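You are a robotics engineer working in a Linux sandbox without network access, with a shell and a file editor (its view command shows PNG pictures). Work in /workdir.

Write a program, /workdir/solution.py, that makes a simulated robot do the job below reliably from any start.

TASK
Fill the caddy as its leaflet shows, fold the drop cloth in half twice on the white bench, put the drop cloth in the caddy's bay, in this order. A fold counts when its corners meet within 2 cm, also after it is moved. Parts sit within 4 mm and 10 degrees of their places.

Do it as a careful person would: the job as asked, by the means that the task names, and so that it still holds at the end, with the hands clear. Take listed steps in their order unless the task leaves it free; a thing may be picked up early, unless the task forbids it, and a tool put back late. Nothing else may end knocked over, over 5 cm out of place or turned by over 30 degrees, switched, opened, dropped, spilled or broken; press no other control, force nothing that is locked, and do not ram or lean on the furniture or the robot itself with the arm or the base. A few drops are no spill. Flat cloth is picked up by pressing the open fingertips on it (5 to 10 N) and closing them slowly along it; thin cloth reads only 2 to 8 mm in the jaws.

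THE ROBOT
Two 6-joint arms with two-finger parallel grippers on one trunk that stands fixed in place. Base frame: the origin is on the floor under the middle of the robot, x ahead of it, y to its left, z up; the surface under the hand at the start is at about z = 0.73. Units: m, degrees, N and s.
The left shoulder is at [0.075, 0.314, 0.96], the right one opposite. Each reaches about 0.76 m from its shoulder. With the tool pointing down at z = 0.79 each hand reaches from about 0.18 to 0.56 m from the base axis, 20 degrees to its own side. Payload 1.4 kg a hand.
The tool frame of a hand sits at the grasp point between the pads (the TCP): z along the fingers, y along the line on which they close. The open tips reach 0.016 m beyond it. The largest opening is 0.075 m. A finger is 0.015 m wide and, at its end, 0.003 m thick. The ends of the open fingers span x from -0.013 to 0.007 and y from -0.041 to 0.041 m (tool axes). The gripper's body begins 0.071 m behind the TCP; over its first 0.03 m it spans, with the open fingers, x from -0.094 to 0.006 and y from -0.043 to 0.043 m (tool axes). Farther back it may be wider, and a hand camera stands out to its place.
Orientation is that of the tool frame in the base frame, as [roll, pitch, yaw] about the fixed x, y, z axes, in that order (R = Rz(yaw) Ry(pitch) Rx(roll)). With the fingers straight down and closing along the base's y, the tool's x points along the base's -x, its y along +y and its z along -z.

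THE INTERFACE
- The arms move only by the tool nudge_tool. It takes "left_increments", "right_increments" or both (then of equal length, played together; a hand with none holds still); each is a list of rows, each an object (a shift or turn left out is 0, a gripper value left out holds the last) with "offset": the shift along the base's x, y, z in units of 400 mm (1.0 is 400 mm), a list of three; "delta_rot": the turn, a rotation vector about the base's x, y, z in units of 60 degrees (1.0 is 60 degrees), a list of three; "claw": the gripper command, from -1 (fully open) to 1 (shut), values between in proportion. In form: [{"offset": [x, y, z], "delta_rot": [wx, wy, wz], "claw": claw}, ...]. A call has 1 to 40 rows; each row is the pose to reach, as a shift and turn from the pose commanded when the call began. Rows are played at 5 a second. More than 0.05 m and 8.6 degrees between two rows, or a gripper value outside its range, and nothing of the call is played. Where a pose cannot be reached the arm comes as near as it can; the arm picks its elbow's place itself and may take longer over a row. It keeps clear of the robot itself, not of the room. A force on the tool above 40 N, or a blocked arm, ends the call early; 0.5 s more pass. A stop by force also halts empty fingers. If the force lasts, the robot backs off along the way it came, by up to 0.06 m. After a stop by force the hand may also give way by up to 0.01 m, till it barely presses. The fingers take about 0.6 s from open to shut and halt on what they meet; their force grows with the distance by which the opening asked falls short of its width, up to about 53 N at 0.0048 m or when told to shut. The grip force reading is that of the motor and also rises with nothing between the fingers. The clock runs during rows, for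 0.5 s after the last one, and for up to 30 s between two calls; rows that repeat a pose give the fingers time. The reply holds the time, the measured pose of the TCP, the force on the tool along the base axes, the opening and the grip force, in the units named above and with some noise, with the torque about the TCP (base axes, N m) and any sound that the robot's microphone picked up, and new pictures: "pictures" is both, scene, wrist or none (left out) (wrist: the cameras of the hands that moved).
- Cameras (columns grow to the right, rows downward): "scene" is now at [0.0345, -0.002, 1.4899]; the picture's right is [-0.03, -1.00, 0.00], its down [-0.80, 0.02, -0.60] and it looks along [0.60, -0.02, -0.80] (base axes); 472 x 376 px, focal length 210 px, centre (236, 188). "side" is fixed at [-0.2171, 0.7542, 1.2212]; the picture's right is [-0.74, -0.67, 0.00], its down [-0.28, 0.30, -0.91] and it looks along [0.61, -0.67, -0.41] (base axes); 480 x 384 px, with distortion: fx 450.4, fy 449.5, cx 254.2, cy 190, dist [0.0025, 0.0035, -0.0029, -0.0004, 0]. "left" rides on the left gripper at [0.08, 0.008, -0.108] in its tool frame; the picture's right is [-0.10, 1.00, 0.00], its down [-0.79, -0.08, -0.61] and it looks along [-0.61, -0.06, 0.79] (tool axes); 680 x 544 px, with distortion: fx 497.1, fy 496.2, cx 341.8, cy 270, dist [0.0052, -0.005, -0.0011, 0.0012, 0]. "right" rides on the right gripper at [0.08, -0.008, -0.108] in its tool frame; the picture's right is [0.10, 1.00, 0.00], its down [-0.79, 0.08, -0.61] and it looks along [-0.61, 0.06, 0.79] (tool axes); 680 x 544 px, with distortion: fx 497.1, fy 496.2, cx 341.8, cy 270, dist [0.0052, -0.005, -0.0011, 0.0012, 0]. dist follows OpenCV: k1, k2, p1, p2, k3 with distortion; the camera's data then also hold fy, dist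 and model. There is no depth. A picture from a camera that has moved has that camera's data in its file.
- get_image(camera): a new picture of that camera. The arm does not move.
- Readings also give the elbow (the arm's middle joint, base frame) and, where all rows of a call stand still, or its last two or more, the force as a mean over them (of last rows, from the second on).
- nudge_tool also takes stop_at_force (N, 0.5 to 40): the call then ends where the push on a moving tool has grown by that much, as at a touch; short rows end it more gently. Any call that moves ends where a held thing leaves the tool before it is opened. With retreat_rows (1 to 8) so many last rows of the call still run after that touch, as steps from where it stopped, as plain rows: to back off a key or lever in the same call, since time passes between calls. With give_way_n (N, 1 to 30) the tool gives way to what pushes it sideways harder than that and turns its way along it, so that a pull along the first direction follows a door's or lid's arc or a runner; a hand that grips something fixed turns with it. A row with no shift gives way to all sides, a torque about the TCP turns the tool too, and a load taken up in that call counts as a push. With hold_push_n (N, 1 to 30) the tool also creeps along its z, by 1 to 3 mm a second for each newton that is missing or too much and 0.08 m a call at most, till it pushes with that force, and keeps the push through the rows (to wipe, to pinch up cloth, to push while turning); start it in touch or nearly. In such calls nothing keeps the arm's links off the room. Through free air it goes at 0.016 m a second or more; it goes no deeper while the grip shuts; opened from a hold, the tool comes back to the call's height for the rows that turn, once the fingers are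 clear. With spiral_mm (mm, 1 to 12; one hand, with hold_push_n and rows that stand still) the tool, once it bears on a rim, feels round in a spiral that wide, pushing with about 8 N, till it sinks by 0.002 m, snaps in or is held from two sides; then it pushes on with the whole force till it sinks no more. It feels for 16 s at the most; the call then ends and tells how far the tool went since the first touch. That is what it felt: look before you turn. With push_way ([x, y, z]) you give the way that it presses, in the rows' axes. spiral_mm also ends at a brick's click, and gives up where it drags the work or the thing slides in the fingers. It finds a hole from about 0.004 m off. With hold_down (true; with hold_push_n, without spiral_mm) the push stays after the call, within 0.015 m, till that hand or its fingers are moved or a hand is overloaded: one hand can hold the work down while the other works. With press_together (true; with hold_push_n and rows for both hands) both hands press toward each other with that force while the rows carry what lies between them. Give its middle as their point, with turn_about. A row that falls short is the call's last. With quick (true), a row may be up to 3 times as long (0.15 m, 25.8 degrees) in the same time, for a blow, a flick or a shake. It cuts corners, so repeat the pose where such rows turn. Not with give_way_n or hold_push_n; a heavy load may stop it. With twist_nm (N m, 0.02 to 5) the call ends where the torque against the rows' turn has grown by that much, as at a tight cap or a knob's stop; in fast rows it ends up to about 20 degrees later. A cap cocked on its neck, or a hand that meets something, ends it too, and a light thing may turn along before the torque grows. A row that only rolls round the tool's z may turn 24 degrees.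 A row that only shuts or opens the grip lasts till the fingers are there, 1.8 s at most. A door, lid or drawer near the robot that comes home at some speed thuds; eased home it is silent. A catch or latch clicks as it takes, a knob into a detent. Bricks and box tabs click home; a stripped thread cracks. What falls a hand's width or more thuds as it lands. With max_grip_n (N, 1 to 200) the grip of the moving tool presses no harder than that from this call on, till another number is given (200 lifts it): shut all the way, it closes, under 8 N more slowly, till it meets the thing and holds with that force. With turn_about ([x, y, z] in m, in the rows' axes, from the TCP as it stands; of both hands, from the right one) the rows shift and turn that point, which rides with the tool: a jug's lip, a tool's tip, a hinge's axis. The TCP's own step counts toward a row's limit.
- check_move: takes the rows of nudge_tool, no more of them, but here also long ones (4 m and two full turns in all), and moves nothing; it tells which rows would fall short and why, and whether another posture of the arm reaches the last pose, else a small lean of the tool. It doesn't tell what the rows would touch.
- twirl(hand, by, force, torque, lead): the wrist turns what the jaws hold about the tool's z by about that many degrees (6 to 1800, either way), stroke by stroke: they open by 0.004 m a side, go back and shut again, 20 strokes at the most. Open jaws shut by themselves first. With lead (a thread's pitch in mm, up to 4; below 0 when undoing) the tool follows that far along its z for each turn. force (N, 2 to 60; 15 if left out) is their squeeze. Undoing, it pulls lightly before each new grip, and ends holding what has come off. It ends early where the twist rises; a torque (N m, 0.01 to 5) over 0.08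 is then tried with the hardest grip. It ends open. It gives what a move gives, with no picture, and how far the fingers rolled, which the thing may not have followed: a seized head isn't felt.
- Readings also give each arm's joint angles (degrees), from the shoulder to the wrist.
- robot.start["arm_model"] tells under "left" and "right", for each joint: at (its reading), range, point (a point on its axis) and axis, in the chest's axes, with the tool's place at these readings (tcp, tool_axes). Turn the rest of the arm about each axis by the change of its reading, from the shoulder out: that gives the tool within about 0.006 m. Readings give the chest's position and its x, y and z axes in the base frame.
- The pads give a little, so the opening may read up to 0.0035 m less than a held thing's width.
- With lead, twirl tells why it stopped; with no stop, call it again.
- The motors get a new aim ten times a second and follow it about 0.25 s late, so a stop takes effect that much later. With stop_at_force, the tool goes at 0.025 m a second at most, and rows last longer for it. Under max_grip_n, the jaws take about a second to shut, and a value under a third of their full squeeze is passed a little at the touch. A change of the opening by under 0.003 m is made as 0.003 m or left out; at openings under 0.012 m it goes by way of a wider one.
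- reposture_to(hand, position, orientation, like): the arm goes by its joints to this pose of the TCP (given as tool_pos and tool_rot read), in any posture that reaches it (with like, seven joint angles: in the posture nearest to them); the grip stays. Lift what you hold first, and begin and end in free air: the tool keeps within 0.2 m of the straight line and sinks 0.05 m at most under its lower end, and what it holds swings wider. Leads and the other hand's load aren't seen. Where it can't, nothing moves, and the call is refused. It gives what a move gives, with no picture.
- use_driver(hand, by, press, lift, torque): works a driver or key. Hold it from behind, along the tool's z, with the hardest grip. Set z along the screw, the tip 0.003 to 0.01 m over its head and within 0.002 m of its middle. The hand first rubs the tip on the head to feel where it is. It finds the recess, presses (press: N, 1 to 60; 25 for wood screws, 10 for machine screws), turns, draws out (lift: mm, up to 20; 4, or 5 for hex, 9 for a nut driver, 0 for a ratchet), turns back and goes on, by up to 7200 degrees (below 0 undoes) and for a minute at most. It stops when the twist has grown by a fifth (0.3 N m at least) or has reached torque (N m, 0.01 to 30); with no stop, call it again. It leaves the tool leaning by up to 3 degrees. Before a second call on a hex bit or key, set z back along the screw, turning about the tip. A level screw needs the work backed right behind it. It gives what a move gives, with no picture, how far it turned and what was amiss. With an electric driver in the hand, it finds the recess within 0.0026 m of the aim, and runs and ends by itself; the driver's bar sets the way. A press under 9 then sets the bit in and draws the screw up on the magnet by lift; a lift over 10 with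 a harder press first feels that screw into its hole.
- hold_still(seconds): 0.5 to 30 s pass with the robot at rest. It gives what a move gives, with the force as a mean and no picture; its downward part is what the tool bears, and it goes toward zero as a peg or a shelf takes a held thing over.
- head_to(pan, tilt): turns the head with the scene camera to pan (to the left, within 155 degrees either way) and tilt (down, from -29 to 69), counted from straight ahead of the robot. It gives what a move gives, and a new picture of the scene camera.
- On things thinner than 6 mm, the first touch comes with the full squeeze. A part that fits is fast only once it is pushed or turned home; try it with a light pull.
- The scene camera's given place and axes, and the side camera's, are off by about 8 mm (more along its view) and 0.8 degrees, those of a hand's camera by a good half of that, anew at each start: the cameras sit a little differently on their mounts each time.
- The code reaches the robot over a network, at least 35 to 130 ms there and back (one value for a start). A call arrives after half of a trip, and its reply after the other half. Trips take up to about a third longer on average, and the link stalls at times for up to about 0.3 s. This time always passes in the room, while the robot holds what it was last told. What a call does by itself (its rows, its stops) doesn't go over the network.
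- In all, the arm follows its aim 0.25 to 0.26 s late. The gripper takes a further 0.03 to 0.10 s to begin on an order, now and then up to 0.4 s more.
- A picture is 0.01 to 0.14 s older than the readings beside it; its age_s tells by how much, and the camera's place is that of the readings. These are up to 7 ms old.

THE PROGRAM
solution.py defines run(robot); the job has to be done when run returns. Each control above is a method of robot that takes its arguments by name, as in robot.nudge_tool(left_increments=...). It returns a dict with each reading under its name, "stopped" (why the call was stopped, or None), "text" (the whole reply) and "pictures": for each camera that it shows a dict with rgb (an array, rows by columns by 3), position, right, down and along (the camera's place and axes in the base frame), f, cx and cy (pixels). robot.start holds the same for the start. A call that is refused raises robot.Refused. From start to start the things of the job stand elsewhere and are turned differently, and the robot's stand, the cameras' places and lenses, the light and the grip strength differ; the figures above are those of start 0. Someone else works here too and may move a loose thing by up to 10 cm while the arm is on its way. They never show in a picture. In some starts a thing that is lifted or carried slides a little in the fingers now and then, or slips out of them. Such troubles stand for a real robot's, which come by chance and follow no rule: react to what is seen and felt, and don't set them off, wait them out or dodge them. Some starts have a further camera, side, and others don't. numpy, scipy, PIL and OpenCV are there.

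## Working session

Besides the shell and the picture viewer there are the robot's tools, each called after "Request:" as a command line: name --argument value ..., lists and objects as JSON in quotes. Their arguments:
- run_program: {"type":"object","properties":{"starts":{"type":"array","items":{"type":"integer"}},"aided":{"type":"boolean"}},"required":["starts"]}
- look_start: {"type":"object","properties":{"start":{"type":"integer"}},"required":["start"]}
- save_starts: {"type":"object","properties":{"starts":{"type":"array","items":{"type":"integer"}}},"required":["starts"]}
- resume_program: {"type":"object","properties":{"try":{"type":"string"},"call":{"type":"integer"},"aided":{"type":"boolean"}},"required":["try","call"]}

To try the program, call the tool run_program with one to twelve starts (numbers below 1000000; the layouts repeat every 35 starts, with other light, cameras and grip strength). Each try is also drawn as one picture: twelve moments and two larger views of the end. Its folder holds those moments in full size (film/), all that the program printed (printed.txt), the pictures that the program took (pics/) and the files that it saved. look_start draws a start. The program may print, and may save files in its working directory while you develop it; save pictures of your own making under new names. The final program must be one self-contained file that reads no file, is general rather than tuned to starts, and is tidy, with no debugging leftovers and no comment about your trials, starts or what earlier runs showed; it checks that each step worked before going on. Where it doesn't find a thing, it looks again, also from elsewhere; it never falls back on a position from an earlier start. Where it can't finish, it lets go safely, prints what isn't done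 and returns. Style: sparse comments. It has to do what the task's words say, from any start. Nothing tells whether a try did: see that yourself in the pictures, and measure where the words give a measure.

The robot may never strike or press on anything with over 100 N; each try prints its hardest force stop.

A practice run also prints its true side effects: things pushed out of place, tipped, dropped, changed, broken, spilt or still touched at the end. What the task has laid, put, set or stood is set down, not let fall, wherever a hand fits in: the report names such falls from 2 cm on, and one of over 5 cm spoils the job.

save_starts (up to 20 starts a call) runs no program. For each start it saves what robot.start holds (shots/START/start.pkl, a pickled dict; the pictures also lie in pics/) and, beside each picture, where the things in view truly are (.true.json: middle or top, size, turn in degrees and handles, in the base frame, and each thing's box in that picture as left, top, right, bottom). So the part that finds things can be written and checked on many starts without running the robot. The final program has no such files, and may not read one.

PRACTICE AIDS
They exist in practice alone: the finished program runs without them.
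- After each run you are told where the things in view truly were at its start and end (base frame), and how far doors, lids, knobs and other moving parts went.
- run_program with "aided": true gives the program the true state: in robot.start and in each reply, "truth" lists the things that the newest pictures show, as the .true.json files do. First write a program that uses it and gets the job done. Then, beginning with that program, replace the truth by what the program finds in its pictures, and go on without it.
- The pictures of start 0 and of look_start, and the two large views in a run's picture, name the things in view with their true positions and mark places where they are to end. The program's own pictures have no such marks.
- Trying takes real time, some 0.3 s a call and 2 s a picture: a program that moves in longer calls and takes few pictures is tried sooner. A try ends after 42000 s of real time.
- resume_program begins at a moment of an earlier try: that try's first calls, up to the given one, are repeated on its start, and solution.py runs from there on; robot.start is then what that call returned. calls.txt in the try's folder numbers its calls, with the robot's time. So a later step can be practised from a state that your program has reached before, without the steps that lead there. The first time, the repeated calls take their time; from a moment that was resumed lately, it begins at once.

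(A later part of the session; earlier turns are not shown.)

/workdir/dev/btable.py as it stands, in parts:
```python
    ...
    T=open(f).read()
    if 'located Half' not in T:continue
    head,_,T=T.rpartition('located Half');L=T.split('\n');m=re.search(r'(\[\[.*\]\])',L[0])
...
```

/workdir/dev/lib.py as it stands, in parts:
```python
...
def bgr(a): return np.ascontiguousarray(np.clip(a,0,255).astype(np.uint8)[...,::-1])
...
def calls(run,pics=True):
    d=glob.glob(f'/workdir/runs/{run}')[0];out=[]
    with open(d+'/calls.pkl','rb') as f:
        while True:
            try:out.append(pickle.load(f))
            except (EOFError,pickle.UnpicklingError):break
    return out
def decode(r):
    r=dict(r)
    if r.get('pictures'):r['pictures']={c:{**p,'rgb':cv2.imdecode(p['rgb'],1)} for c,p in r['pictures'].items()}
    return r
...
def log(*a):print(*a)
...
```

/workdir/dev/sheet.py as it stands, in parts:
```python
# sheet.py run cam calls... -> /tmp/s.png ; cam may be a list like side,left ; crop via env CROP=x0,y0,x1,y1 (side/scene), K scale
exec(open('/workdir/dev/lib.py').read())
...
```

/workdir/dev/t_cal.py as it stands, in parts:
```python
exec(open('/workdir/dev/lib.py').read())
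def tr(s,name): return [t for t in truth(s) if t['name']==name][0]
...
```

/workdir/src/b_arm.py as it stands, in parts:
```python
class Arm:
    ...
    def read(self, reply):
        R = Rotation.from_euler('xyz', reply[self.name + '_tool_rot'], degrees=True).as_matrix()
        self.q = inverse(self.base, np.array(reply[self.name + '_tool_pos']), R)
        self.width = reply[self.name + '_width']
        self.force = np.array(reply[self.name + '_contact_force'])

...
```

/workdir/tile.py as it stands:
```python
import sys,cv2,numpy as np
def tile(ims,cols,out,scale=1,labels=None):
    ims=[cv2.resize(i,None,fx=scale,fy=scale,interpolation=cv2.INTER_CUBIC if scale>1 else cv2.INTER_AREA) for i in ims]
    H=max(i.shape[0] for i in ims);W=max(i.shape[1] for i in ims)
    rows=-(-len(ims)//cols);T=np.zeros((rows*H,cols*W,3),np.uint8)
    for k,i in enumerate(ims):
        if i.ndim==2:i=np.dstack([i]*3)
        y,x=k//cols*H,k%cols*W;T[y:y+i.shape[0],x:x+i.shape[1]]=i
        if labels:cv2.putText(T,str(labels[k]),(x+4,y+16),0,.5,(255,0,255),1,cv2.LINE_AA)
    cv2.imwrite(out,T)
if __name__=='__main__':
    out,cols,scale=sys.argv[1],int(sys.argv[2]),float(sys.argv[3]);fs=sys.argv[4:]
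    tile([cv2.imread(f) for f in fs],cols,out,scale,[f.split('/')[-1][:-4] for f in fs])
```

```bash
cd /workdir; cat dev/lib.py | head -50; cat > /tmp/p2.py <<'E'
exec(open('/workdir/dev/lib.py').read())
import re
ims=[]
for S in (0,2,1,7,12,4):
    L=open(f'runs/037_start{S}/log.txt').read().split('located Half')[1]
    ns=[int(x) for x in re.findall(r'>> (\d+) t\d+ pinched',L)]
    C=calls(f'037_start{S}')
    row=[]
    for n in ns[:2]:
        k=next(k for k in range(n,n+4) if 'left' in (C[k][2].get('pictures') or {}))
        im=bgr(decode(C[k][2])['pictures']['left']['rgb'])[0:400,100:600][::-1,::-1].astype(np.float32)
        im=np.clip((im-np.percentile(im,12))*255/(np.percentile(im,99.5)-np.percentile(im,12)),0,255).astype(np.uint8)
        im=cv2.resize(im,None,fx=.9,fy=.9,interpolation=cv2.INTER_CUBIC);cv2.putText(im,f'{S} {k}',(5,20),0,.6,(0,0,255),2);row.append(im)
    ims.append(np.hstack(row))
cv2.imwrite('/tmp/s.png',np.vstack([np.hstack(ims[i:i+2]) for i in (0,2,4)]))
E
python /tmp/p2.py
```

```text
import sys,glob,pickle,json,os,time
sys.path[:0]=['/workdir']
from tile import tile
for _f in sorted(glob.glob('/workdir/src/*.py')): exec(compile(open(_f).read(),_f,'exec'))
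np.set_printoptions(precision=4,suppress=True,linewidth=170)
def bgr(a): return np.ascontiguousarray(np.clip(a,0,255).astype(np.uint8)[...,::-1])
def shot(s): return pickle.load(open(f'/workdir/shots/{s}/start.pkl','rb'))
def truth(s): return json.load(open(f'/workdir/shots/{s%35}/pics/000_scene.true.json'))['things']
def dots(v,uv,col=(255,0,255),r=1,k=1):
    for u in np.reshape(uv,(-1,2)):
        if np.abs(u).max()<5000: cv2.circle(v,(int(((u[0]+.5)*k-.5)*16),int(((u[1]+.5)*k-.5)*16)),int(16*r),col,-1,cv2.LINE_AA,4)
def rect(view,o,ex,ey,nx,ny):
    i,j=np.meshgrid(np.arange(nx),np.arange(ny))
    v,s=view.sample(view.project(np.asarray(o)+i[...,None]*np.asarray(ex)+j[...,None]*np.asarray(ey)));return v,s
def calls(run,pics=True):
    d=glob.glob(f'/workdir/runs/{run}')[0];out=[]
    with open(d+'/calls.pkl','rb') as f:
        while True:
            try:out.append(pickle.load(f))
            except (EOFError,pickle.UnpicklingError):break
    return out
def decode(r):
    r=dict(r)
    if r.get('pictures'):r['pictures']={c:{**p,'rgb':cv2.imdecode(p['rgb'],1)} for c,p in r['pictures'].items()}
    return r
class EndOfLog(BaseException):pass
class Replay:
    class Refused(Exception):pass
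    def __init__(s,run):s.c=calls(run);s.start=decode(s.c[0][2]);s.n=0;s.truth={};s._truth(s.start)
    def _truth(s,r):
        t=r.get('truth') or []
        if isinstance(t,dict):t=t.get('things',[])
        if t:s.fresh=t
        for x in t:s.truth[x['name']]=x
    def __getattr__(s,name):
        if name.startswith('_'):raise AttributeError(name)
        def call(**k):
            s.n+=1
            if s.n>=len(s.c) or s.c[s.n][0]!=name:raise EndOfLog(f'{s.n} wanted {name}')
            s._truth(s.c[s.n][2]);return decode(s.c[s.n][2])
        return call
def log(*a):print(*a)
def true_marks(s):
    T={t['name']:t for t in truth(s)};oc=np.array(T['drop cloth']['own_corners']);c=T['paint caddy'];b=T['brown project board']
    return Caddy([*c['centre'][:2],radians(c['yaw'])]),Board([*b['centre'][:2],radians(b['yaw'])]),Sheet([*oc.mean(0)[:2],bearing(oc[3]+oc[2]-oc[0]-oc[1])])
def gauge(world,s):
    "p,R taking true coordinates to the program's"
    A=np.array([m.frame[0] for m in true_marks(s)[:2]]);B=np.array([world.caddy.frame[0],world.board.frame[0]])
    R=about(UP,bearing(B[1]-B[0])-bearing(A[1]-A[0]));return B[1]-R@A[1],R
def surveyed(run):
```

View /tmp/s.png

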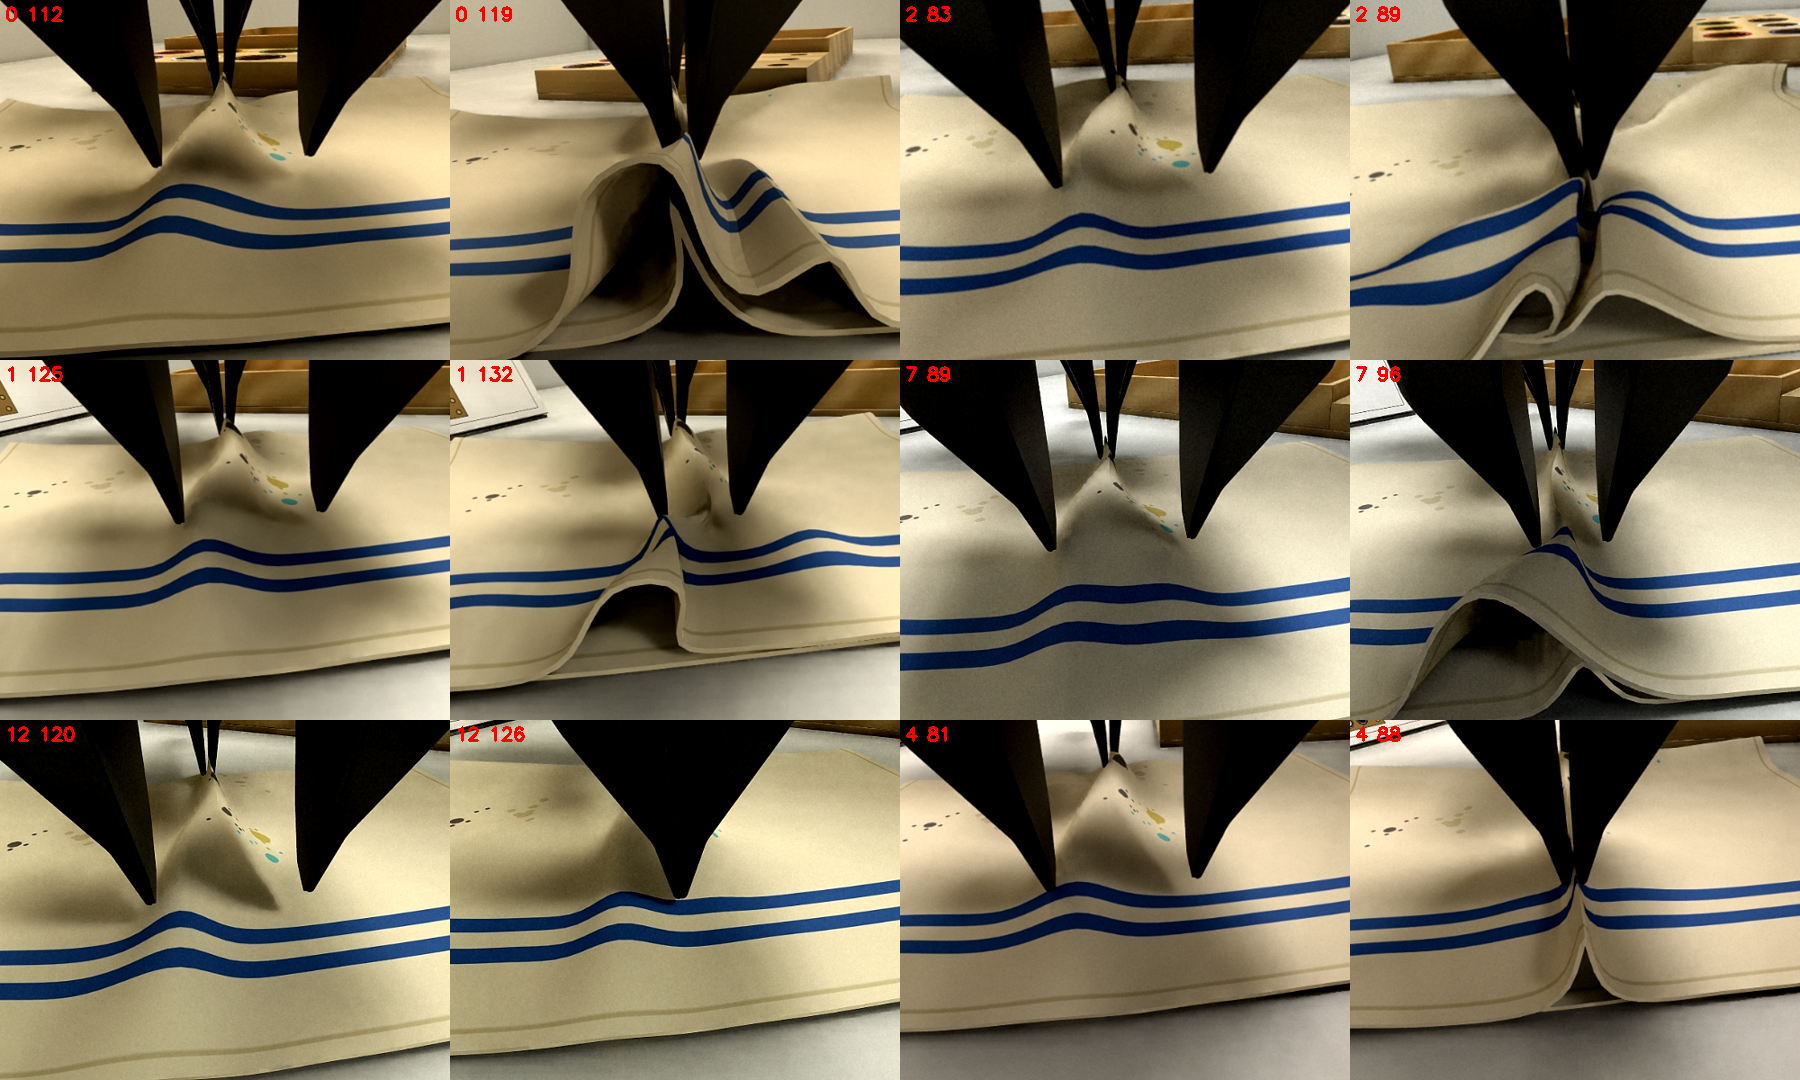

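```bash
cd /workdir; cat dev/x19.py; ls -d runs/027*; cat dev/tpics.py; for d in runs/027*; do echo "== $d"; grep -E "VAR|tent|pinch|fold2|FOLD2" $d/log.txt | tail -7 | cut -c1-200; done
```

```text
exec(open('/workdir/dev/xd.py').read())
def tent(w, point, way, side, c, opening, draw, height, lean, force=10, rows=4):
    a = w.left; n = Nip(a, point, bearing(way), opening, lean)
    pose = tip_pose(n.point, attitude_of(plan(w, {a: np.array([n.point + .03 * UP, n.point])}, {a: [n.wish] * 2}, [3, .5, .5], .06, {a: 0})[a][1][1])); at = lambda dz: a.raised(*pose, pose[0][2] + dz)
    if norm(a.pose()[0] - pose[0]) > .05: w.travel({a: at(.04)}, openings={a: opening})
    w.reach({a: at(.016)}, tries=1, openings={a: opening}); w.reach({a: at(.007)}, .0015, tries=2, speed=.25)
    w.move({a: a.line([(pose[0] - .004 * UP, pose[1])])}, .15, free=False); end = opening - draw; off = None; axes = np.c_[level(n.heading), level(n.heading + pi / 2), UP]
    for attempt in range(3):
        w.send({a: list(np.linspace(a.aim, push_aim(a, -force * UP), 4)[1:])}, {a: min(a.width, opening)}, max_grip_n=200); note(w, 'pressed', a)
        if off is None: off = ints((tip_now(a) - n.point) @ axes)
        k = max(2, round(rows * (a.width - end) / draw)); ok = w.send({a: [a.aim] * k}, {a: np.linspace(min(a.width, opening), end, k + 1)[1:]}); note(w, 'closed', a)
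        if ok or a.width < end + .004: break
    jam = a.width; w.send({a: list(np.linspace(a.aim, a.q + a.lag[:, 0], 3))})
    w.reach({a: at(height - .002)}, .0015, tries=2, speed=.25, pictures='wrist'); note(w, 'risen', a); risen = ints((tip_now(a) - n.point) @ axes)
    d = show(w, 'tent'); d = c if fake(w) else d; m = (d - c) @ side * [-1, 1, 1, -1]
    w.send({a: [a.aim] * 4}, {a: np.linspace(end, 0, 5)[1:]}); w.grip({a: 0}, 2)
    note(w, 'shut', a); return f'off {off} jam {1000 * jam:.0f} stops {attempt} risen {risen} tent {ints(m[[0, 1]])}{ints(m[[3, 2]])} w {1000 * a.width:.1f}'
def run(robot):
    w = setup(robot); t0 = time.time(); w.robot.head_to(pan=0, tilt=60); k = (1, 2, 3, 5, 7, 8, 10, 12, 13, 15, 16, 19).index(START)
    try:
        c = first(w); a = w.left; w.park(w.right)
        for j in range(3):
            side = unit((c[3] - c[2]) * [1, 1, 0]) if j == 0 else side; way = np.cross(side, UP)
            at = at_height(((c[2] + c[3]) / 2, c[3] - .063 * side, c[2] + .063 * side)[j], BENCH + .002)
            opening = (.057, .065)[(k + j) % 2]; draw = (.027, .034)[(k // 2 + j) % 2]; height = (.008, .011, .0095)[(k // 4 + j) % 3]; lean = (25, 12)[(k // 3) % 2]; error = (0, .004, -.004)[k % 3]
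            try: text = tent(w, at + .014 * way + error * side, way, side, c, opening, draw, height, lean)
            except Trouble as t: log('   >> skipped', t); continue
            d = show(w, 'pinched'); d = c if fake(w) else d; m = (d - c) @ side * [-1, 1, 1, -1]
            p, R = a.pose(); w.move({a: a.line([(p + .03 * UP, R)])}, .4, pictures='wrist'); note(w, 'lifted', a)
            log('   >> TRIAL', j, 'o', ints(opening), 'd', ints(draw), 'h', ints(height), 'lean', lean, 'err', ints(error), text, 'up %.1f' % (1000 * a.width), 'shut', ints(m[[0, 1]]) + ints(m[[3, 2]]), 'lat', ints(offsets(c)[:, 1]))
            if j == 2: break
            w.move({a: a.line([(p + .002 * UP, R)])}, .4); w.grip({a: .016}, 2); w.move({a: a.line([(p - .04 * R[:, 2], R)])}, .4)
            if not fake(w): c = show(w, 'free')
    except Exception: log(traceback.format_exc()); print('ERR')
    finally: log('real %.0f sim %.0f' % (time.time() - t0, w.reply['time']))
runs/027_start1
runs/027_start12
runs/027_start13
runs/027_start15
runs/027_start16
runs/027_start19
runs/027_start2
runs/027_start3
runs/027_start5
runs/027_start7
runs/027_start8
# tpics.py run cam tag1,tag2 starts.. : wrist pictures at the first log lines with these tags
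exec(open('/workdir/dev/lib.py').read())
import re
run,cam,tags=sys.argv[1],sys.argv[2],sys.argv[3].split(',');ims=[]
x0,y0,x1,y1=[int(x) for x in os.environ.get('CROP','140,80,540,340').split(',')];W=int(os.environ.get('W',400))
for s in sys.argv[4:]:
    C=calls(f'{run}_start{s}');L=open(f'/workdir/runs/{run}_start{s}/log.txt').read().split(os.environ.get('AFTER','>> FOLD1'))[-1 if 'LAST' in os.environ else 1]
    for tag in tags:
        m=re.search(r'(\d+) '+tag,L)
        if not m: ims.append(np.zeros((int(W*(y1-y0)/(x1-x0)),W,3),np.uint8));continue
        i=int(m.group(1))
        while cam not in (C[i][2].get('pictures') or {}): i+=int(os.environ.get('STEP',-1))
        im=cv2.imdecode(C[i][2]['pictures'][cam]['rgb'],1)[...,::-1][y0:y1,x0:x1];im=cv2.resize(im,(W,int(W*(y1-y0)/(x1-x0))),interpolation=cv2.INTER_AREA).astype(float)
        if 'RAW' not in os.environ: g=im.mean(2);lo,hi=np.percentile(g[g>70],[3,99.5]);im=(im-lo)/(hi-lo)*200+45
        im=im.clip(0,255).astype(np.uint8).copy();cv2.putText(im,f'{s} {i}',(4,16),0,.6,(0,0,255),2);ims.append(im)
n=int(os.environ.get('N',4));ims+=[ims[0]*0]*(-len(ims)%n);cv2.imwrite('/tmp/s.png',np.vstack([np.hstack(ims[i:i+n]) for i in range(0,len(ims),n)]))
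== runs/027_start1
   >> TRIAL 0 o 57 d 27 h 8 lean 25 err 0 off [1,0,2] jam 29 stops 0 risen [-2,-1,7] tent [17,15][10,15] w 3.8 up 3.8 shut [20,30][10,29] lat [1,-1]
   CLOTH tent 52 t 85 [[0.426, 0.151, 0.731], [0.242, 0.006, 0.734], [0.245, 0.002, 0.732], [0.451, 0.145, 0.731]] 0.758 0.47
   CLOTH pinched 55 t 98 [[0.411, 0.143, 0.731], [0.242, 0.006, 0.734], [0.245, 0.003, 0.732], [0.441, 0.14, 0.731]] 0.759 0.47
   >> TRIAL 1 o 65 d 34 h 11 lean 25 err 0 off [0,1,2] jam 29 stops 0 risen [-2,-1,12] tent [15,-6][13,-5] w 8.6 up 2.6 shut [32,-6][24,-4] lat [-14,1]
   CLOTH tent 70 t 118 [[0.411, 0.149, 0.731], [0.243, 0.006, 0.734], [0.246, 0.003, 0.732], [0.448, 0.148, 0.731]] 0.761 0.47
   CLOTH pinched 73 t 121 [[0.417, 0.156, 0.731], [0.259, 0.014, 0.734], [0.261, 0.016, 0.732], [0.451, 0.151, 0.731]] 0.756 0.45
   >> TRIAL 2 o 57 d 27 h 10 lean 25 err 0 off [2,1,2] jam 30 stops 0 risen [1,1,11] tent [-3,1][-2,2] w 3.5 up 3.5 shut [-12,18][-6,22] lat [-29,1]
== runs/027_start12
   >> TRIAL 0 o 65 d 34 h 11 lean 25 err 4 off [-1,0,1] jam 31 stops 0 risen [1,0,14] tent [20,20][20,19] w 9.0 up 9.0 shut [32,21][19,20] lat [0,-1]
   CLOTH tent 51 t 85 [[0.417, 0.163, 0.743], [0.242, 0.023, 0.732], [0.253, 0.011, 0.731], [0.44, 0.149, 0.731]] 0.768 0.47
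   CLOTH pinched 54 t 88 [[0.405, 0.155, 0.741], [0.242, 0.023, 0.732], [0.253, 0.01, 0.731], [0.433, 0.142, 0.731]] 0.766 0.45
   >> TRIAL 1 o 57 d 27 h 10 lean 25 err 4 off [2,2,1] jam 30 stops 0 risen [-3,-2,9] tent [-11,-2][12,-1] w 2.8 up 2.8 shut [3,-2][21,-1] lat [-31,0]
   CLOTH tent 70 t 106 [[0.413, 0.166, 0.737], [0.248, 0.029, 0.732], [0.259, 0.017, 0.731], [0.434, 0.148, 0.731]] 0.763 0.45
   CLOTH pinched 73 t 109 [[0.415, 0.166, 0.735], [0.261, 0.041, 0.731], [0.27, 0.027, 0.731], [0.434, 0.149, 0.731]] 0.763 0.43
   >> TRIAL 2 o 65 d 34 h 8 lean 25 err 4 off [2,0,2] jam 31 stops 0 risen [-1,0,9] tent [-4,11][-5,11] w 3.4 up 3.4 shut [-6,29][-6,26] lat [-4,-1]
== runs/027_start13
   >> TRIAL 0 o 57 d 27 h 10 lean 25 err -4 off [-1,0,0] jam 28 stops 0 risen [2,2,11] tent [16,17][14,16] w 3.5 up 3.5 shut [21,32][12,31] lat [0,-1]
   CLOTH tent 51 t 82 [[0.432, 0.266, 0.733], [0.249, 0.121, 0.734], [0.25, 0.119, 0.732], [0.446, 0.263, 0.731]] 0.756 0.47
   CLOTH pinched 54 t 84 [[0.427, 0.263, 0.732], [0.249, 0.121, 0.734], [0.25, 0.119, 0.732], [0.446, 0.263, 0.731]] 0.756 0.47
   >> TRIAL 1 o 65 d 34 h 8 lean 25 err -4 off [1,0,0] jam 30 stops 0 risen [-1,-1,9] tent [15,-5][15,-4] w 9.0 up 9.0 shut [21,-5][15,-4] lat [-9,2]
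   CLOTH tent 69 t 102 [[0.422, 0.27, 0.733], [0.246, 0.119, 0.734], [0.247, 0.117, 0.732], [0.438, 0.267, 0.731]] 0.761 0.47
   CLOTH pinched 72 t 104 [[0.422, 0.27, 0.733], [0.259, 0.13, 0.736], [0.26, 0.131, 0.734], [0.438, 0.267, 0.731]] 0.761 0.46
   >> TRIAL 2 o 57 d 27 h 11 lean 25 err -4 off [0,1,0] jam 29 stops 0 risen [0,1,11] tent [-9,-1][-8,-1] w 2.2 up 2.2 shut [-9,16][-8,18] lat [-11,1]
== runs/027_start15
   >> TRIAL 0 o 65 d 27 h 10 lean 12 err 0 off [1,-1,0] jam 36 stops 0 risen [0,0,10] tent [16,16][16,16] w 4.2 up 4.2 shut [23,39][21,38] lat [2,2]
   CLOTH tent 52 t 90 [[0.422, 0.148, 0.733], [0.249, 0.026, 0.734], [0.246, 0.021, 0.733], [0.425, 0.146, 0.731]] 0.761 0.46
   CLOTH pinched 55 t 98 [[0.414, 0.144, 0.734], [0.249, 0.026, 0.734], [0.246, 0.021, 0.733], [0.425, 0.146, 0.731]] 0.761 0.45
   >> TRIAL 1 o 57 d 34 h 8 lean 12 err 0 off [-1,-1,0] jam 23 stops 0 risen [1,0,9] tent [14,-4][12,-4] w 5.7 up 3.4 shut [23,-4][12,-4] lat [1,5]
   CLOTH tent 69 t 115 [[0.414, 0.148, 0.733], [0.244, 0.023, 0.734], [0.242, 0.019, 0.733], [0.41, 0.144, 0.731]] 0.761 0.46
   CLOTH pinched 72 t 118 [[0.414, 0.148, 0.733], [0.239, 0.017, 0.734], [0.239, 0.014, 0.733], [0.41, 0.144, 0.731]] 0.761 0.46
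   >> TRIAL 2 o 65 d 27 h 11 lean 12 err 0 off [-1,0,0] jam 38 stops 0 risen [1,0,11] tent [-2,-4][-2,-4] w 0.0 up 0.0 shut [-2,-12][-2,-9] lat [6,5]
== runs/027_start16
   >> TRIAL 0 o 57 d 34 h 10 lean 12 err 4 off [-2,0,-1] jam 23 stops 0 risen [0,1,8] tent [25,19][22,18] w 4.1 up 4.1 shut [37,12][34,12] lat [2,3]
   CLOTH tent 50 t 83 [[0.401, 0.136, 0.733], [0.224, -0.021, 0.733], [0.226, -0.027, 0.732], [0.41, 0.129, 0.731]] 0.758 0.47
   CLOTH pinched 53 t 87 [[0.383, 0.131, 0.731], [0.221, -0.023, 0.733], [0.223, -0.029, 0.732], [0.404, 0.125, 0.731]] 0.755 0.46
   >> TRIAL 1 o 65 d 27 h 8 lean 12 err 4 off [0,0,-1] jam 38 stops 0 risen [0,0,8] tent [2,-2][2,-2] w 3.4 up 3.4 shut [20,-6][10,-6] lat [-2,2]
   CLOTH tent 68 t 105 [[0.39, 0.145, 0.731], [0.222, -0.02, 0.733], [0.223, -0.027, 0.732], [0.406, 0.136, 0.731]] 0.754 0.47
   CLOTH pinched 71 t 113 [[0.39, 0.146, 0.731], [0.226, -0.015, 0.733], [0.228, -0.02, 0.732], [0.406, 0.136, 0.731]] 0.753 0.46
   >> TRIAL 2 o 57 d 34 h 11 lean 12 err 4 off [0,0,-1] jam 23 stops 0 risen [-1,1,12] tent [-11,5][-10,3] w 3.6 up 3.6 shut [-12,11][-10,12] lat [-7,3]
== runs/027_start19
   >> TRIAL 0 o 65 d 34 h 10 lean 12 err -4 off [-1,-1,1] jam 31 stops 0 risen [0,-1,10] tent [22,19][21,20] w 3.8 up 3.5 shut [29,26][28,27] lat [1,1]
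   CLOTH tent 50 t 83 [[0.423, 0.161, 0.733], [0.242, 0.022, 0.733], [0.241, 0.019, 0.732], [0.429, 0.156, 0.731]] 0.758 0.47
   CLOTH pinched 53 t 87 [[0.403, 0.156, 0.733], [0.236, 0.018, 0.733], [0.236, 0.016, 0.732], [0.406, 0.152, 0.731]] 0.757 0.46
   >> TRIAL 1 o 57 d 27 h 8 lean 12 err -4 off [0,0,1] jam 29 stops 0 risen [-1,1,6] tent [13,-2][13,-3] w 3.8 up 3.8 shut [32,-9][33,-9] lat [-1,2]
   CLOTH tent 68 t 106 [[0.417, 0.17, 0.734], [0.236, 0.017, 0.735], [0.234, 0.014, 0.734], [0.42, 0.167, 0.731]] 0.758 0.47
   CLOTH pinched 71 t 114 [[0.423, 0.179, 0.734], [0.249, 0.025, 0.733], [0.235, 0.019, 0.734], [0.425, 0.175, 0.731]] 0.754 0.48
   >> TRIAL 2 o 65 d 34 h 11 lean 12 err -4 off [0,0,2] jam 29 stops 0 risen [1,0,11] tent [-12,-1][-12,-3] w 3.8 up 3.8 shut [-22,15][-20,1] lat [-1,1]
== runs/027_start2
   >> TRIAL 0 o 65 d 27 h 8 lean 25 err 4 off [0,0,2] jam 38 stops 0 risen [2,1,8] tent [15,17][14,17] w 4.5 up 4.5 shut [34,36][32,17] lat [1,1]
   CLOTH tent 52 t 88 [[0.435, 0.152, 0.733], [0.257, 0.022, 0.732], [0.246, -0.008, 0.734], [0.442, 0.144, 0.731]] 0.753 0.48
   CLOTH pinched 55 t 95 [[0.421, 0.151, 0.732], [0.255, 0.021, 0.732], [0.245, -0.009, 0.734], [0.431, 0.138, 0.731]] 0.754 0.46
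   >> TRIAL 1 o 57 d 34 h 11 lean 25 err 4 off [1,0,2] jam 22 stops 0 risen [-1,0,11] tent [13,-4][12,-2] w 3.4 up 3.4 shut [25,-6][25,-4] lat [0,28]
   CLOTH tent 70 t 113 [[0.431, 0.162, 0.733], [0.258, 0.024, 0.733], [0.247, -0.006, 0.734], [0.438, 0.148, 0.731]] 0.756 0.47
   CLOTH pinched 73 t 116 [[0.431, 0.162, 0.733], [0.271, 0.031, 0.731], [0.265, 0.009, 0.738], [0.438, 0.148, 0.731]] 0.759 0.45
   >> TRIAL 2 o 65 d 27 h 10 lean 25 err 4 off [-2,2,1] jam 37 stops 0 risen [1,0,11] tent [-12,4][-11,3] w 2.5 up 2.5 shut [-12,18][-11,26] lat [2,26]
== runs/027_start3
   >> TRIAL 0 o 57 d 34 h 8 lean 25 err -4 off [-1,0,1] jam 22 stops 0 risen [1,0,8] tent [21,20][21,19] w 6.5 up 6.5 shut [27,32][25,14] lat [1,2]
   CLOTH tent 53 t 98 [[0.443, 0.152, 0.733], [0.274, 0.02, 0.733], [0.262, 0.0, 0.734], [0.448, 0.148, 0.731]] 0.759 0.46
   CLOTH pinched 56 t 106 [[0.435, 0.149, 0.733], [0.274, 0.02, 0.733], [0.262, 0.0, 0.734], [0.436, 0.139, 0.731]] 0.76 0.46
   >> TRIAL 1 o 65 d 27 h 11 lean 25 err -4 off [1,2,1] jam 36 stops 0 risen [1,0,12] tent [3,-3][3,-3] w 2.6 up 2.6 shut [11,-3][18,-3] lat [-1,22]
   CLOTH tent 72 t 125 [[0.438, 0.152, 0.733], [0.283, 0.027, 0.733], [0.267, 0.003, 0.736], [0.437, 0.144, 0.731]] 0.757 0.46
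   CLOTH pinched 75 t 128 [[0.438, 0.152, 0.733], [0.292, 0.027, 0.731], [0.275, 0.009, 0.734], [0.437, 0.144, 0.731]] 0.757 0.44
   >> TRIAL 2 o 57 d 34 h 10 lean 25 err -4 off [2,2,1] jam 23 stops 0 risen [1,0,11] tent [-5,14][-4,8] w 2.9 up 2.9 shut [-5,21][-4,18] lat [5,21]
== runs/027_start5
   >> TRIAL 0 o 65 d 34 h 8 lean 12 err 0 off [1,0,1] jam 31 stops 0 risen [0,-1,8] tent [23,13][20,13] w 6.3 up 5.9 shut [38,36][34,12] lat [2,1]
   CLOTH tent 52 t 85 [[0.418, 0.224, 0.733], [0.242, 0.085, 0.733], [0.223, 0.055, 0.734], [0.425, 0.219, 0.731]] 0.75 0.47
   CLOTH pinched 55 t 89 [[0.409, 0.22, 0.733], [0.242, 0.085, 0.733], [0.223, 0.055, 0.734], [0.415, 0.212, 0.731]] 0.75 0.46
   >> TRIAL 1 o 57 d 27 h 11 lean 12 err 0 off [-1,0,1] jam 29 stops 0 risen [1,1,10] tent [2,-3][1,-1] w 2.6 up 2.6 shut [12,-3][13,-1] lat [-1,35]
   CLOTH tent 70 t 106 [[0.42, 0.233, 0.732], [0.241, 0.085, 0.738], [0.223, 0.06, 0.734], [0.423, 0.223, 0.731]] 0.752 0.48
   CLOTH pinched 73 t 109 [[0.42, 0.233, 0.732], [0.244, 0.085, 0.74], [0.224, 0.063, 0.734], [0.423, 0.223, 0.731]] 0.749 0.47
   >> TRIAL 2 o 65 d 34 h 10 lean 12 err 0 off [-1,0,1] jam 29 stops 0 risen [-2,0,10] tent [-10,0][-8,4] w 2.3 up 2.3 shut [-10,2][-8,7] lat [3,34]
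== runs/027_start7
   >> TRIAL 0 o 57 d 27 h 11 lean 12 err 4 off [0,0,-1] jam 29 stops 0 risen [0,1,11] tent [16,15][16,15] w 3.5 up 3.5 shut [38,12][35,12] lat [3,3]
   CLOTH tent 53 t 89 [[0.397, 0.149, 0.734], [0.236, -0.018, 0.733], [0.236, -0.022, 0.732], [0.4, 0.147, 0.731]] 0.758 0.47
   CLOTH pinched 56 t 97 [[0.375, 0.134, 0.732], [0.236, -0.018, 0.733], [0.236, -0.022, 0.732], [0.4, 0.144, 0.731]] 0.758 0.46
   >> TRIAL 1 o 65 d 34 h 10 lean 12 err 4 off [-1,0,-1] jam 31 stops 0 risen [0,0,8] tent [7,-3][7,-3] w 3.5 up 3.5 shut [33,-3][9,-3] lat [-1,3]
   CLOTH tent 72 t 114 [[0.383, 0.144, 0.731], [0.236, -0.017, 0.733], [0.236, -0.02, 0.732], [0.407, 0.149, 0.731]] 0.764 0.47
   CLOTH pinched 75 t 122 [[0.387, 0.149, 0.732], [0.24, -0.013, 0.735], [0.24, -0.014, 0.733], [0.41, 0.154, 0.731]] 0.76 0.47
   >> TRIAL 2 o 57 d 27 h 8 lean 12 err 4 off [1,-1,0] jam 28 stops 0 risen [3,0,9] tent [-7,2][-6,3] w 2.9 up 2.9 shut [-13,8][-12,10] lat [-21,3]
== runs/027_start8
   >> TRIAL 0 o 65 d 27 h 11 lean 12 err -4 off [1,0,0] jam 38 stops 0 risen [-3,0,9] tent [17,15][17,15] w 3.9 up 3.9 shut [27,28][26,27] lat [1,1]
   CLOTH tent 52 t 90 [[0.41, 0.192, 0.733], [0.251, 0.065, 0.733], [0.25, 0.06, 0.732], [0.419, 0.188, 0.731]] 0.761 0.45
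   CLOTH pinched 55 t 102 [[0.397, 0.185, 0.733], [0.251, 0.065, 0.733], [0.25, 0.06, 0.732], [0.419, 0.186, 0.731]] 0.761 0.44
   >> TRIAL 1 o 57 d 34 h 10 lean 12 err -4 off [0,1,0] jam 22 stops 0 risen [0,0,9] tent [22,-4][17,-3] w 3.9 up 3.9 shut [36,-4][18,-3] lat [0,4]
   CLOTH tent 70 t 122 [[0.401, 0.192, 0.731], [0.251, 0.066, 0.733], [0.25, 0.06, 0.732], [0.421, 0.19, 0.731]] 0.761 0.45
   CLOTH pinched 73 t 125 [[0.407, 0.201, 0.731], [0.262, 0.067, 0.733], [0.249, 0.061, 0.733], [0.426, 0.199, 0.731]] 0.758 0.45
   >> TRIAL 2 o 65 d 27 h 8 lean 12 err -4 off [0,0,0] jam 36 stops 0 risen [1,0,7] tent [-3,3][-3,3] w 3.5 up 3.5 shut [-14,13][-12,3] lat [-15,4]
```

```bash
cd /workdir; head -30 runs/027_start8/log.txt | cut -c1-160; AFTER='FOLD1' STEP=1 CROP=170,90,510,330 W=300 N=6 python dev/tpics.py 027 left risen,lifted 1 12 13 15 16 19 2 3 5 7 8
```

```text
   GAPS 0.000 0/0 | 0/0
6 over left p [0.4326 0.1746 0.7529] pitch 15.0 F [-5.3  1.7  0.6] w 0.0421 g 0.0 stop None
6 over right p [ 0.4521 -0.0922  0.7536] pitch 15.0 F [ 0.6 -1.   1.5] w 0.0421 g 0.0 stop None
   goal [array([0.4333, 0.1743, 0.7467]), array([ 0.4516, -0.0931,  0.7467])] [0.042, 0.042]
7 touched left p [0.4335 0.174  0.7469] pitch 14.9 F [-0.3  0.4  6.9] w 0.0421 g 0.2 stop None
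7 touched right p [ 0.452  -0.0945  0.7483] pitch 15.0 F [-3.9 -1.5  4.5] w 0.0421 g 0.1 stop None
8 pressed left p [0.4331 0.1747 0.746 ] pitch 14.8 F [-0.6  0.8  9.4] w 0.0421 g 0.1 stop None
8 pressed right p [ 0.4508 -0.0938  0.7475] pitch 14.8 F [0.1 0.1 8.3] w 0.0421 g 0.0 stop None
9 closed left p [0.4327 0.1746 0.7459] pitch 14.7 F [ 1.6  1.  10.3] w 0.0023 g 39.6 stop None
9 closed right p [ 0.451  -0.0936  0.7473] pitch 14.8 F [1.3 0.8 8.4] w 0.0023 g 54.8 stop None
10 eased left p [0.4335 0.1745 0.7475] pitch 14.8 F [-2.   0.9  2.7] w 0.0023 g 39.4 stop None
10 eased right p [ 0.4517 -0.0928  0.7486] pitch 14.9 F [2.6 0.7 2.5] w 0.0023 g 55.0 stop None
   GAPS 0.001 2/5 11/13 8/7 2/42 | 0/0 0/1 0/5 1/11
11 arc 4 left p [0.4335 0.1735 0.9522] pitch 12.1 F [-0.2  1.3 -3.6] w 0.0023 g 39.5 stop None
11 arc 4 right p [ 0.4512 -0.0942  0.9515] pitch 13.9 F [-6.1 -3.4 -2.9] w 0.0021 g 54.8 stop None
   CLOTH arc 12 t 28 [[0.425, 0.193, 0.752], [0.45, -0.103, 0.753], [0.452, -0.103, 0.753], [0.432, 0.192, 0.752]] 0.952 0.05
13 arc 7 left p [0.4095 0.2273 0.954 ] pitch 5.5 F [ 6.  -1.6  1.5] w 0.0023 g 39.3 stop None
13 arc 7 right p [0.2041 0.0578 0.9538] pitch 13.9 F [-0.6 -6.6 -3.1] w 0.0021 g 54.9 stop None
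   CLOTH arc 14 t 33 [[0.418, 0.253, 0.757], [0.199, 0.052, 0.758], [0.198, 0.05, 0.757], [0.421, 0.244, 0.756]] 0.956 0.07
15 arc 9 left p [0.4356 0.1981 0.9102] pitch 4.6 F [-4.5  2.2  0.2] w 0.0023 g 39.5 stop None
15 arc 9 right p [0.2313 0.0327 0.9156] pitch 14.5 F [1.6 4.7 0.2] w 0.0021 g 54.9 stop None
   CLOTH arc 16 t 36 [[0.416, 0.25, 0.745], [0.202, 0.046, 0.731], [0.205, 0.038, 0.731], [0.418, 0.243, 0.743]] 0.918 0.14
17 arc 13 left p [0.5633 0.049  0.7608] pitch 11.5 F [-3.4  2.3  1.9] w 0.0023 g 39.7 stop None
17 arc 13 right p [ 0.3624 -0.1258  0.7536] pitch 25.3 F [-4.6 -1.   2. ] w 0.0021 g 54.9 stop None
   CLOTH arc 18 t 40 [[0.479, 0.204, 0.733], [0.242, 0.023, 0.733], [0.242, 0.02, 0.732], [0.481, 0.198, 0.731]] 0.762 0.49
   CLOTH FOLD1 22 t 45 [[0.474, 0.205, 0.733], [0.241, 0.022, 0.733], [0.242, 0.019, 0.732], [0.477, 0.199, 0.731]] 0.747 0.51
   >> FOLD1 [[-7,2],[-3,1]]
   GAPS 0.000 0/0
29 pressed left p [0.3619 0.0889 0.7468] pitch 12.1 F [ 0.8  0.  11. ] w 0.0651 g 0.1 stop None
30 closed left p [0.3616 0.0895 0.7467] pitch 12.0 F [ 0.2 -0.6 13. ] w 0.0375 g 0.1 stop None
```

View /tmp/s.png

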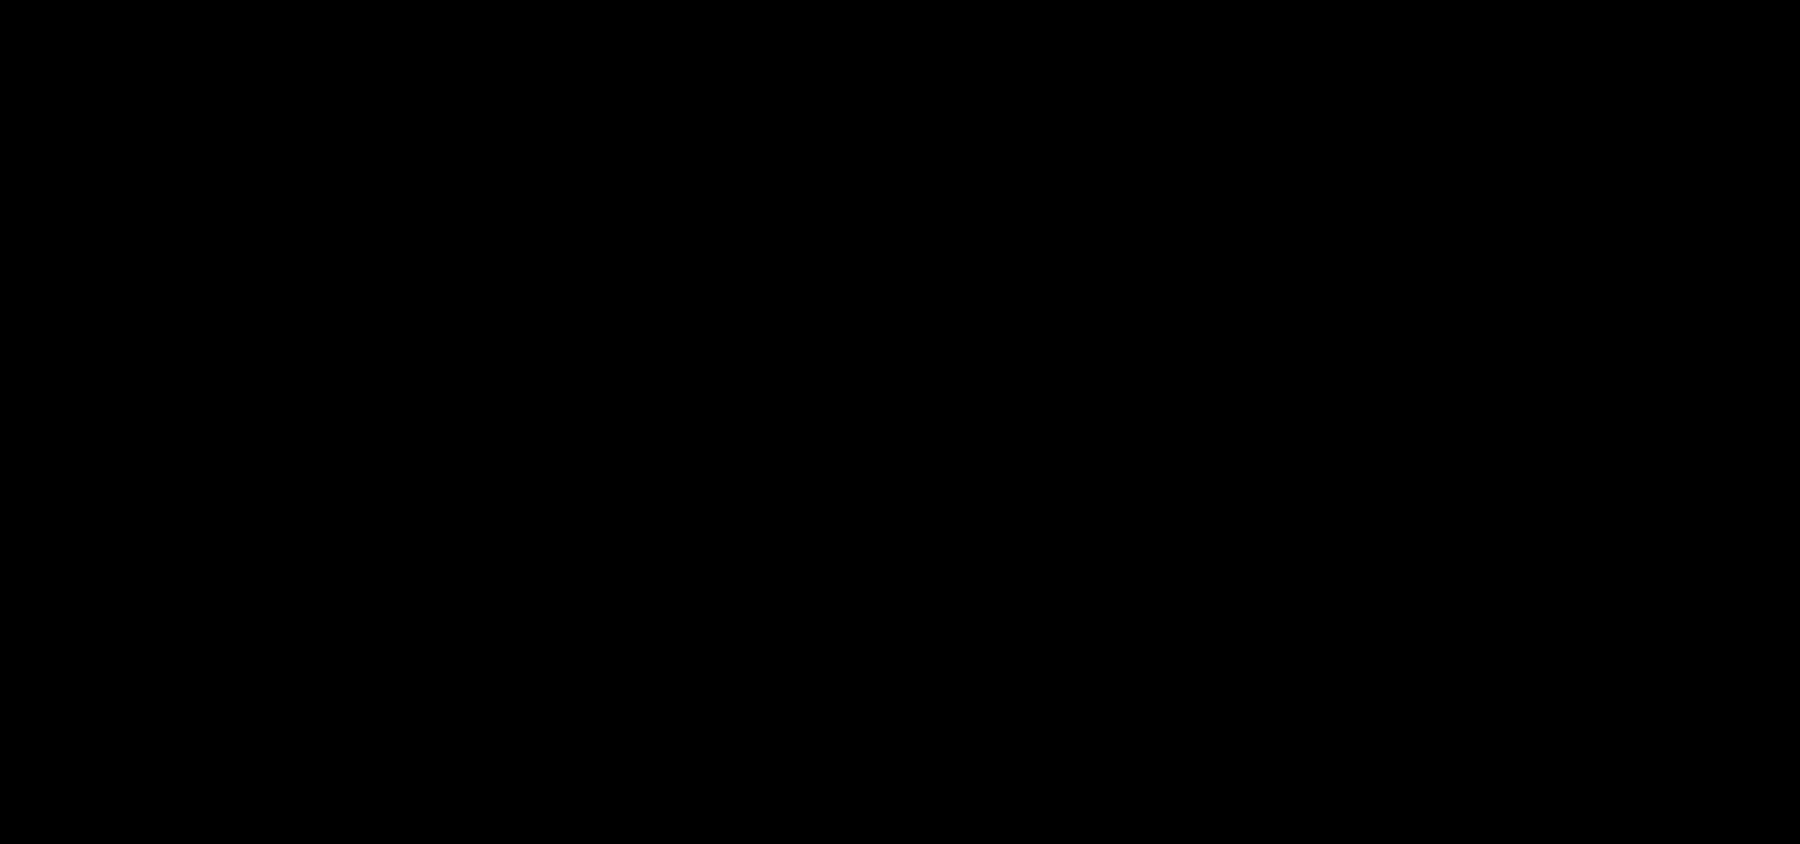

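```bash
cd /workdir; AFTER='>> FOLD1' STEP=1 CROP=170,90,510,330 W=300 N=6 python dev/tpics.py 027 left risen,lifted 1 12 13 15 16 19 2 3 5 7 8
```

```text
(no output)
```

View /tmp/s.png

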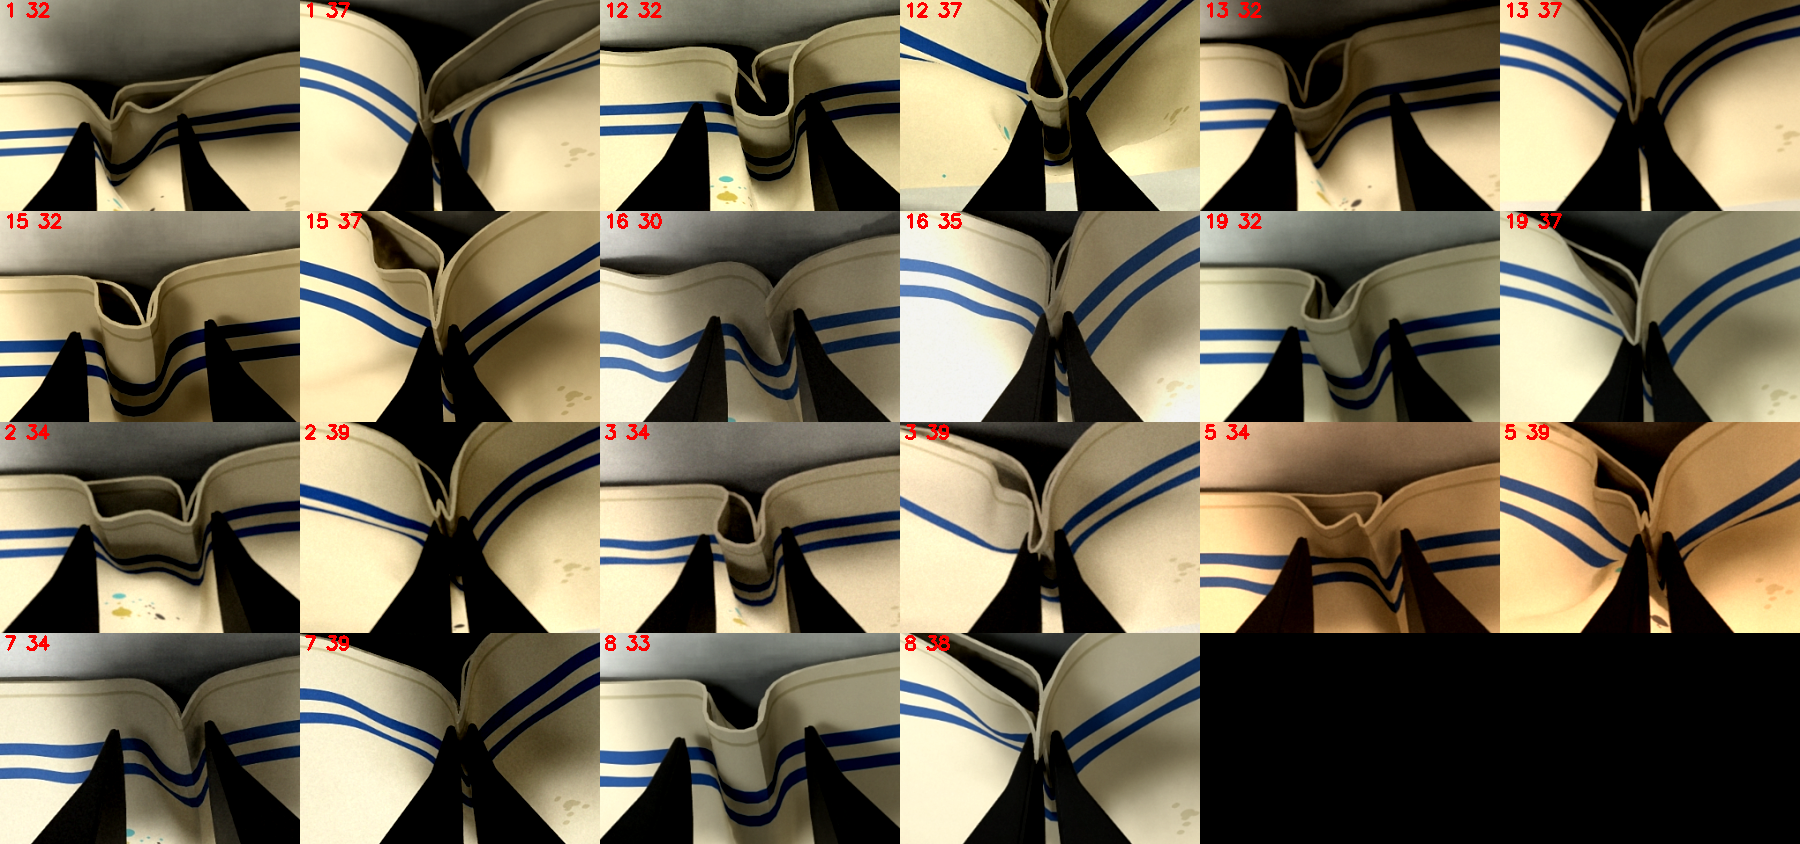

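```bash
cd /workdir; grep -n "force\|choice\|VAR" dev/x16.py | head; sed -n '/^def fingertips_on/,/^def /p' src/d_marks.py; grep -n "Trouble" -B12 runs/037_start11/log.txt | tail -20
```

```text
19:            force, opening = COMBOS[(n + n // 24) % 8]; lean = (25, 3)[n // 8 % 2]; inset = (.009, .016)[(n // 2 + n // 8) % 2]
20:            try: pinch(w, [Nip(a, at + inset * way, bearing(way), opening, lean)], force)
23:            log('   >> TRIAL', j, 'F', force, 'o', ints(opening), 'lean %.0f' % np.degrees(np.arccos(-a.pose()[1][2, 2])), 'inset', ints(inset), 'w %.1f' % (1000 * a.width), 'top', ints(m[[0, 1]]), 'bottom', ints(m[[3, 2]]), 'x', ints(x))
def fingertips_on(cloth, view, height):
    """Where on the cloth the fingertips press, at that height over the bench, as their camera shows it; or None."""
    p, R = view.tool()
    tip = p + R @ TIP
    patch, trials = Patch(cloth, view, tip), []
    for sag in about(R[:, 1], radians(np.arange(-4, 4.1, 0.5))):
        trial = copy(view)
        trial.p, trial.R = at_height(tip, BENCH + height + 0.0055 * abs(R[2, 0])) + sag @ (view.p - tip), sag @ view.R
        trials.append((*sweep(patch, [trial], 0.014, 0.002, radians([-1.5, 0, 1.5]), 3)[0], trial))
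    score, patch, view = max(trials, key=lambda trial: trial[0])
    fitting, visible = fit_camera(view, patch.edges(view), (4, 3, 2), 0.008, 0.002)
    log('   GAPS tips score %.0f fitting %d of %d' % (score, fitting, visible))  #D
    eye, axes = view.arm.eye
    return patch.local(view.p + view.R @ axes.T @ (TIP - eye)) if fitting > max(0.25 * visible, 12) else None
7-  File "solution.py", line 2552, in run
8-    quarter = w.fold_again(w.fold_once(w.find_sheet()))
9-                           ~~~~~~~~~~~^^^^^^^^^^^^^^^^
10-  File "solution.py", line 2288, in fold_once
11-    self.pinch(self.set_fingers(sheet, pinches, 6), 6)
12-               ~~~~~~~~~~~~~~~~^^^^^^^^^^^^^^^^^^^
13-  File "solution.py", line 2194, in set_fingers
14-    poses = self.stance({arm: (cloth.world(spot), attitude(cloth.place[2] + heading, radians(lean)))
15-                         for arm, (spot, heading, lean, _) in pinches.items()}, [3, 1, 1], 0.04, pressing=True)
16-  File "solution.py", line 2154, in stance
17-    poses = self.plan(tips, {arm: [wish] * 2 for arm, (_, wish) in wishes.items()}, np.array(firmness), width, pressing)
18-  File "solution.py", line 2148, in plan
19:    raise Trouble('the hands have no room at the cloth')
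20:<run_path>.Trouble: the hands have no room at the cloth
```

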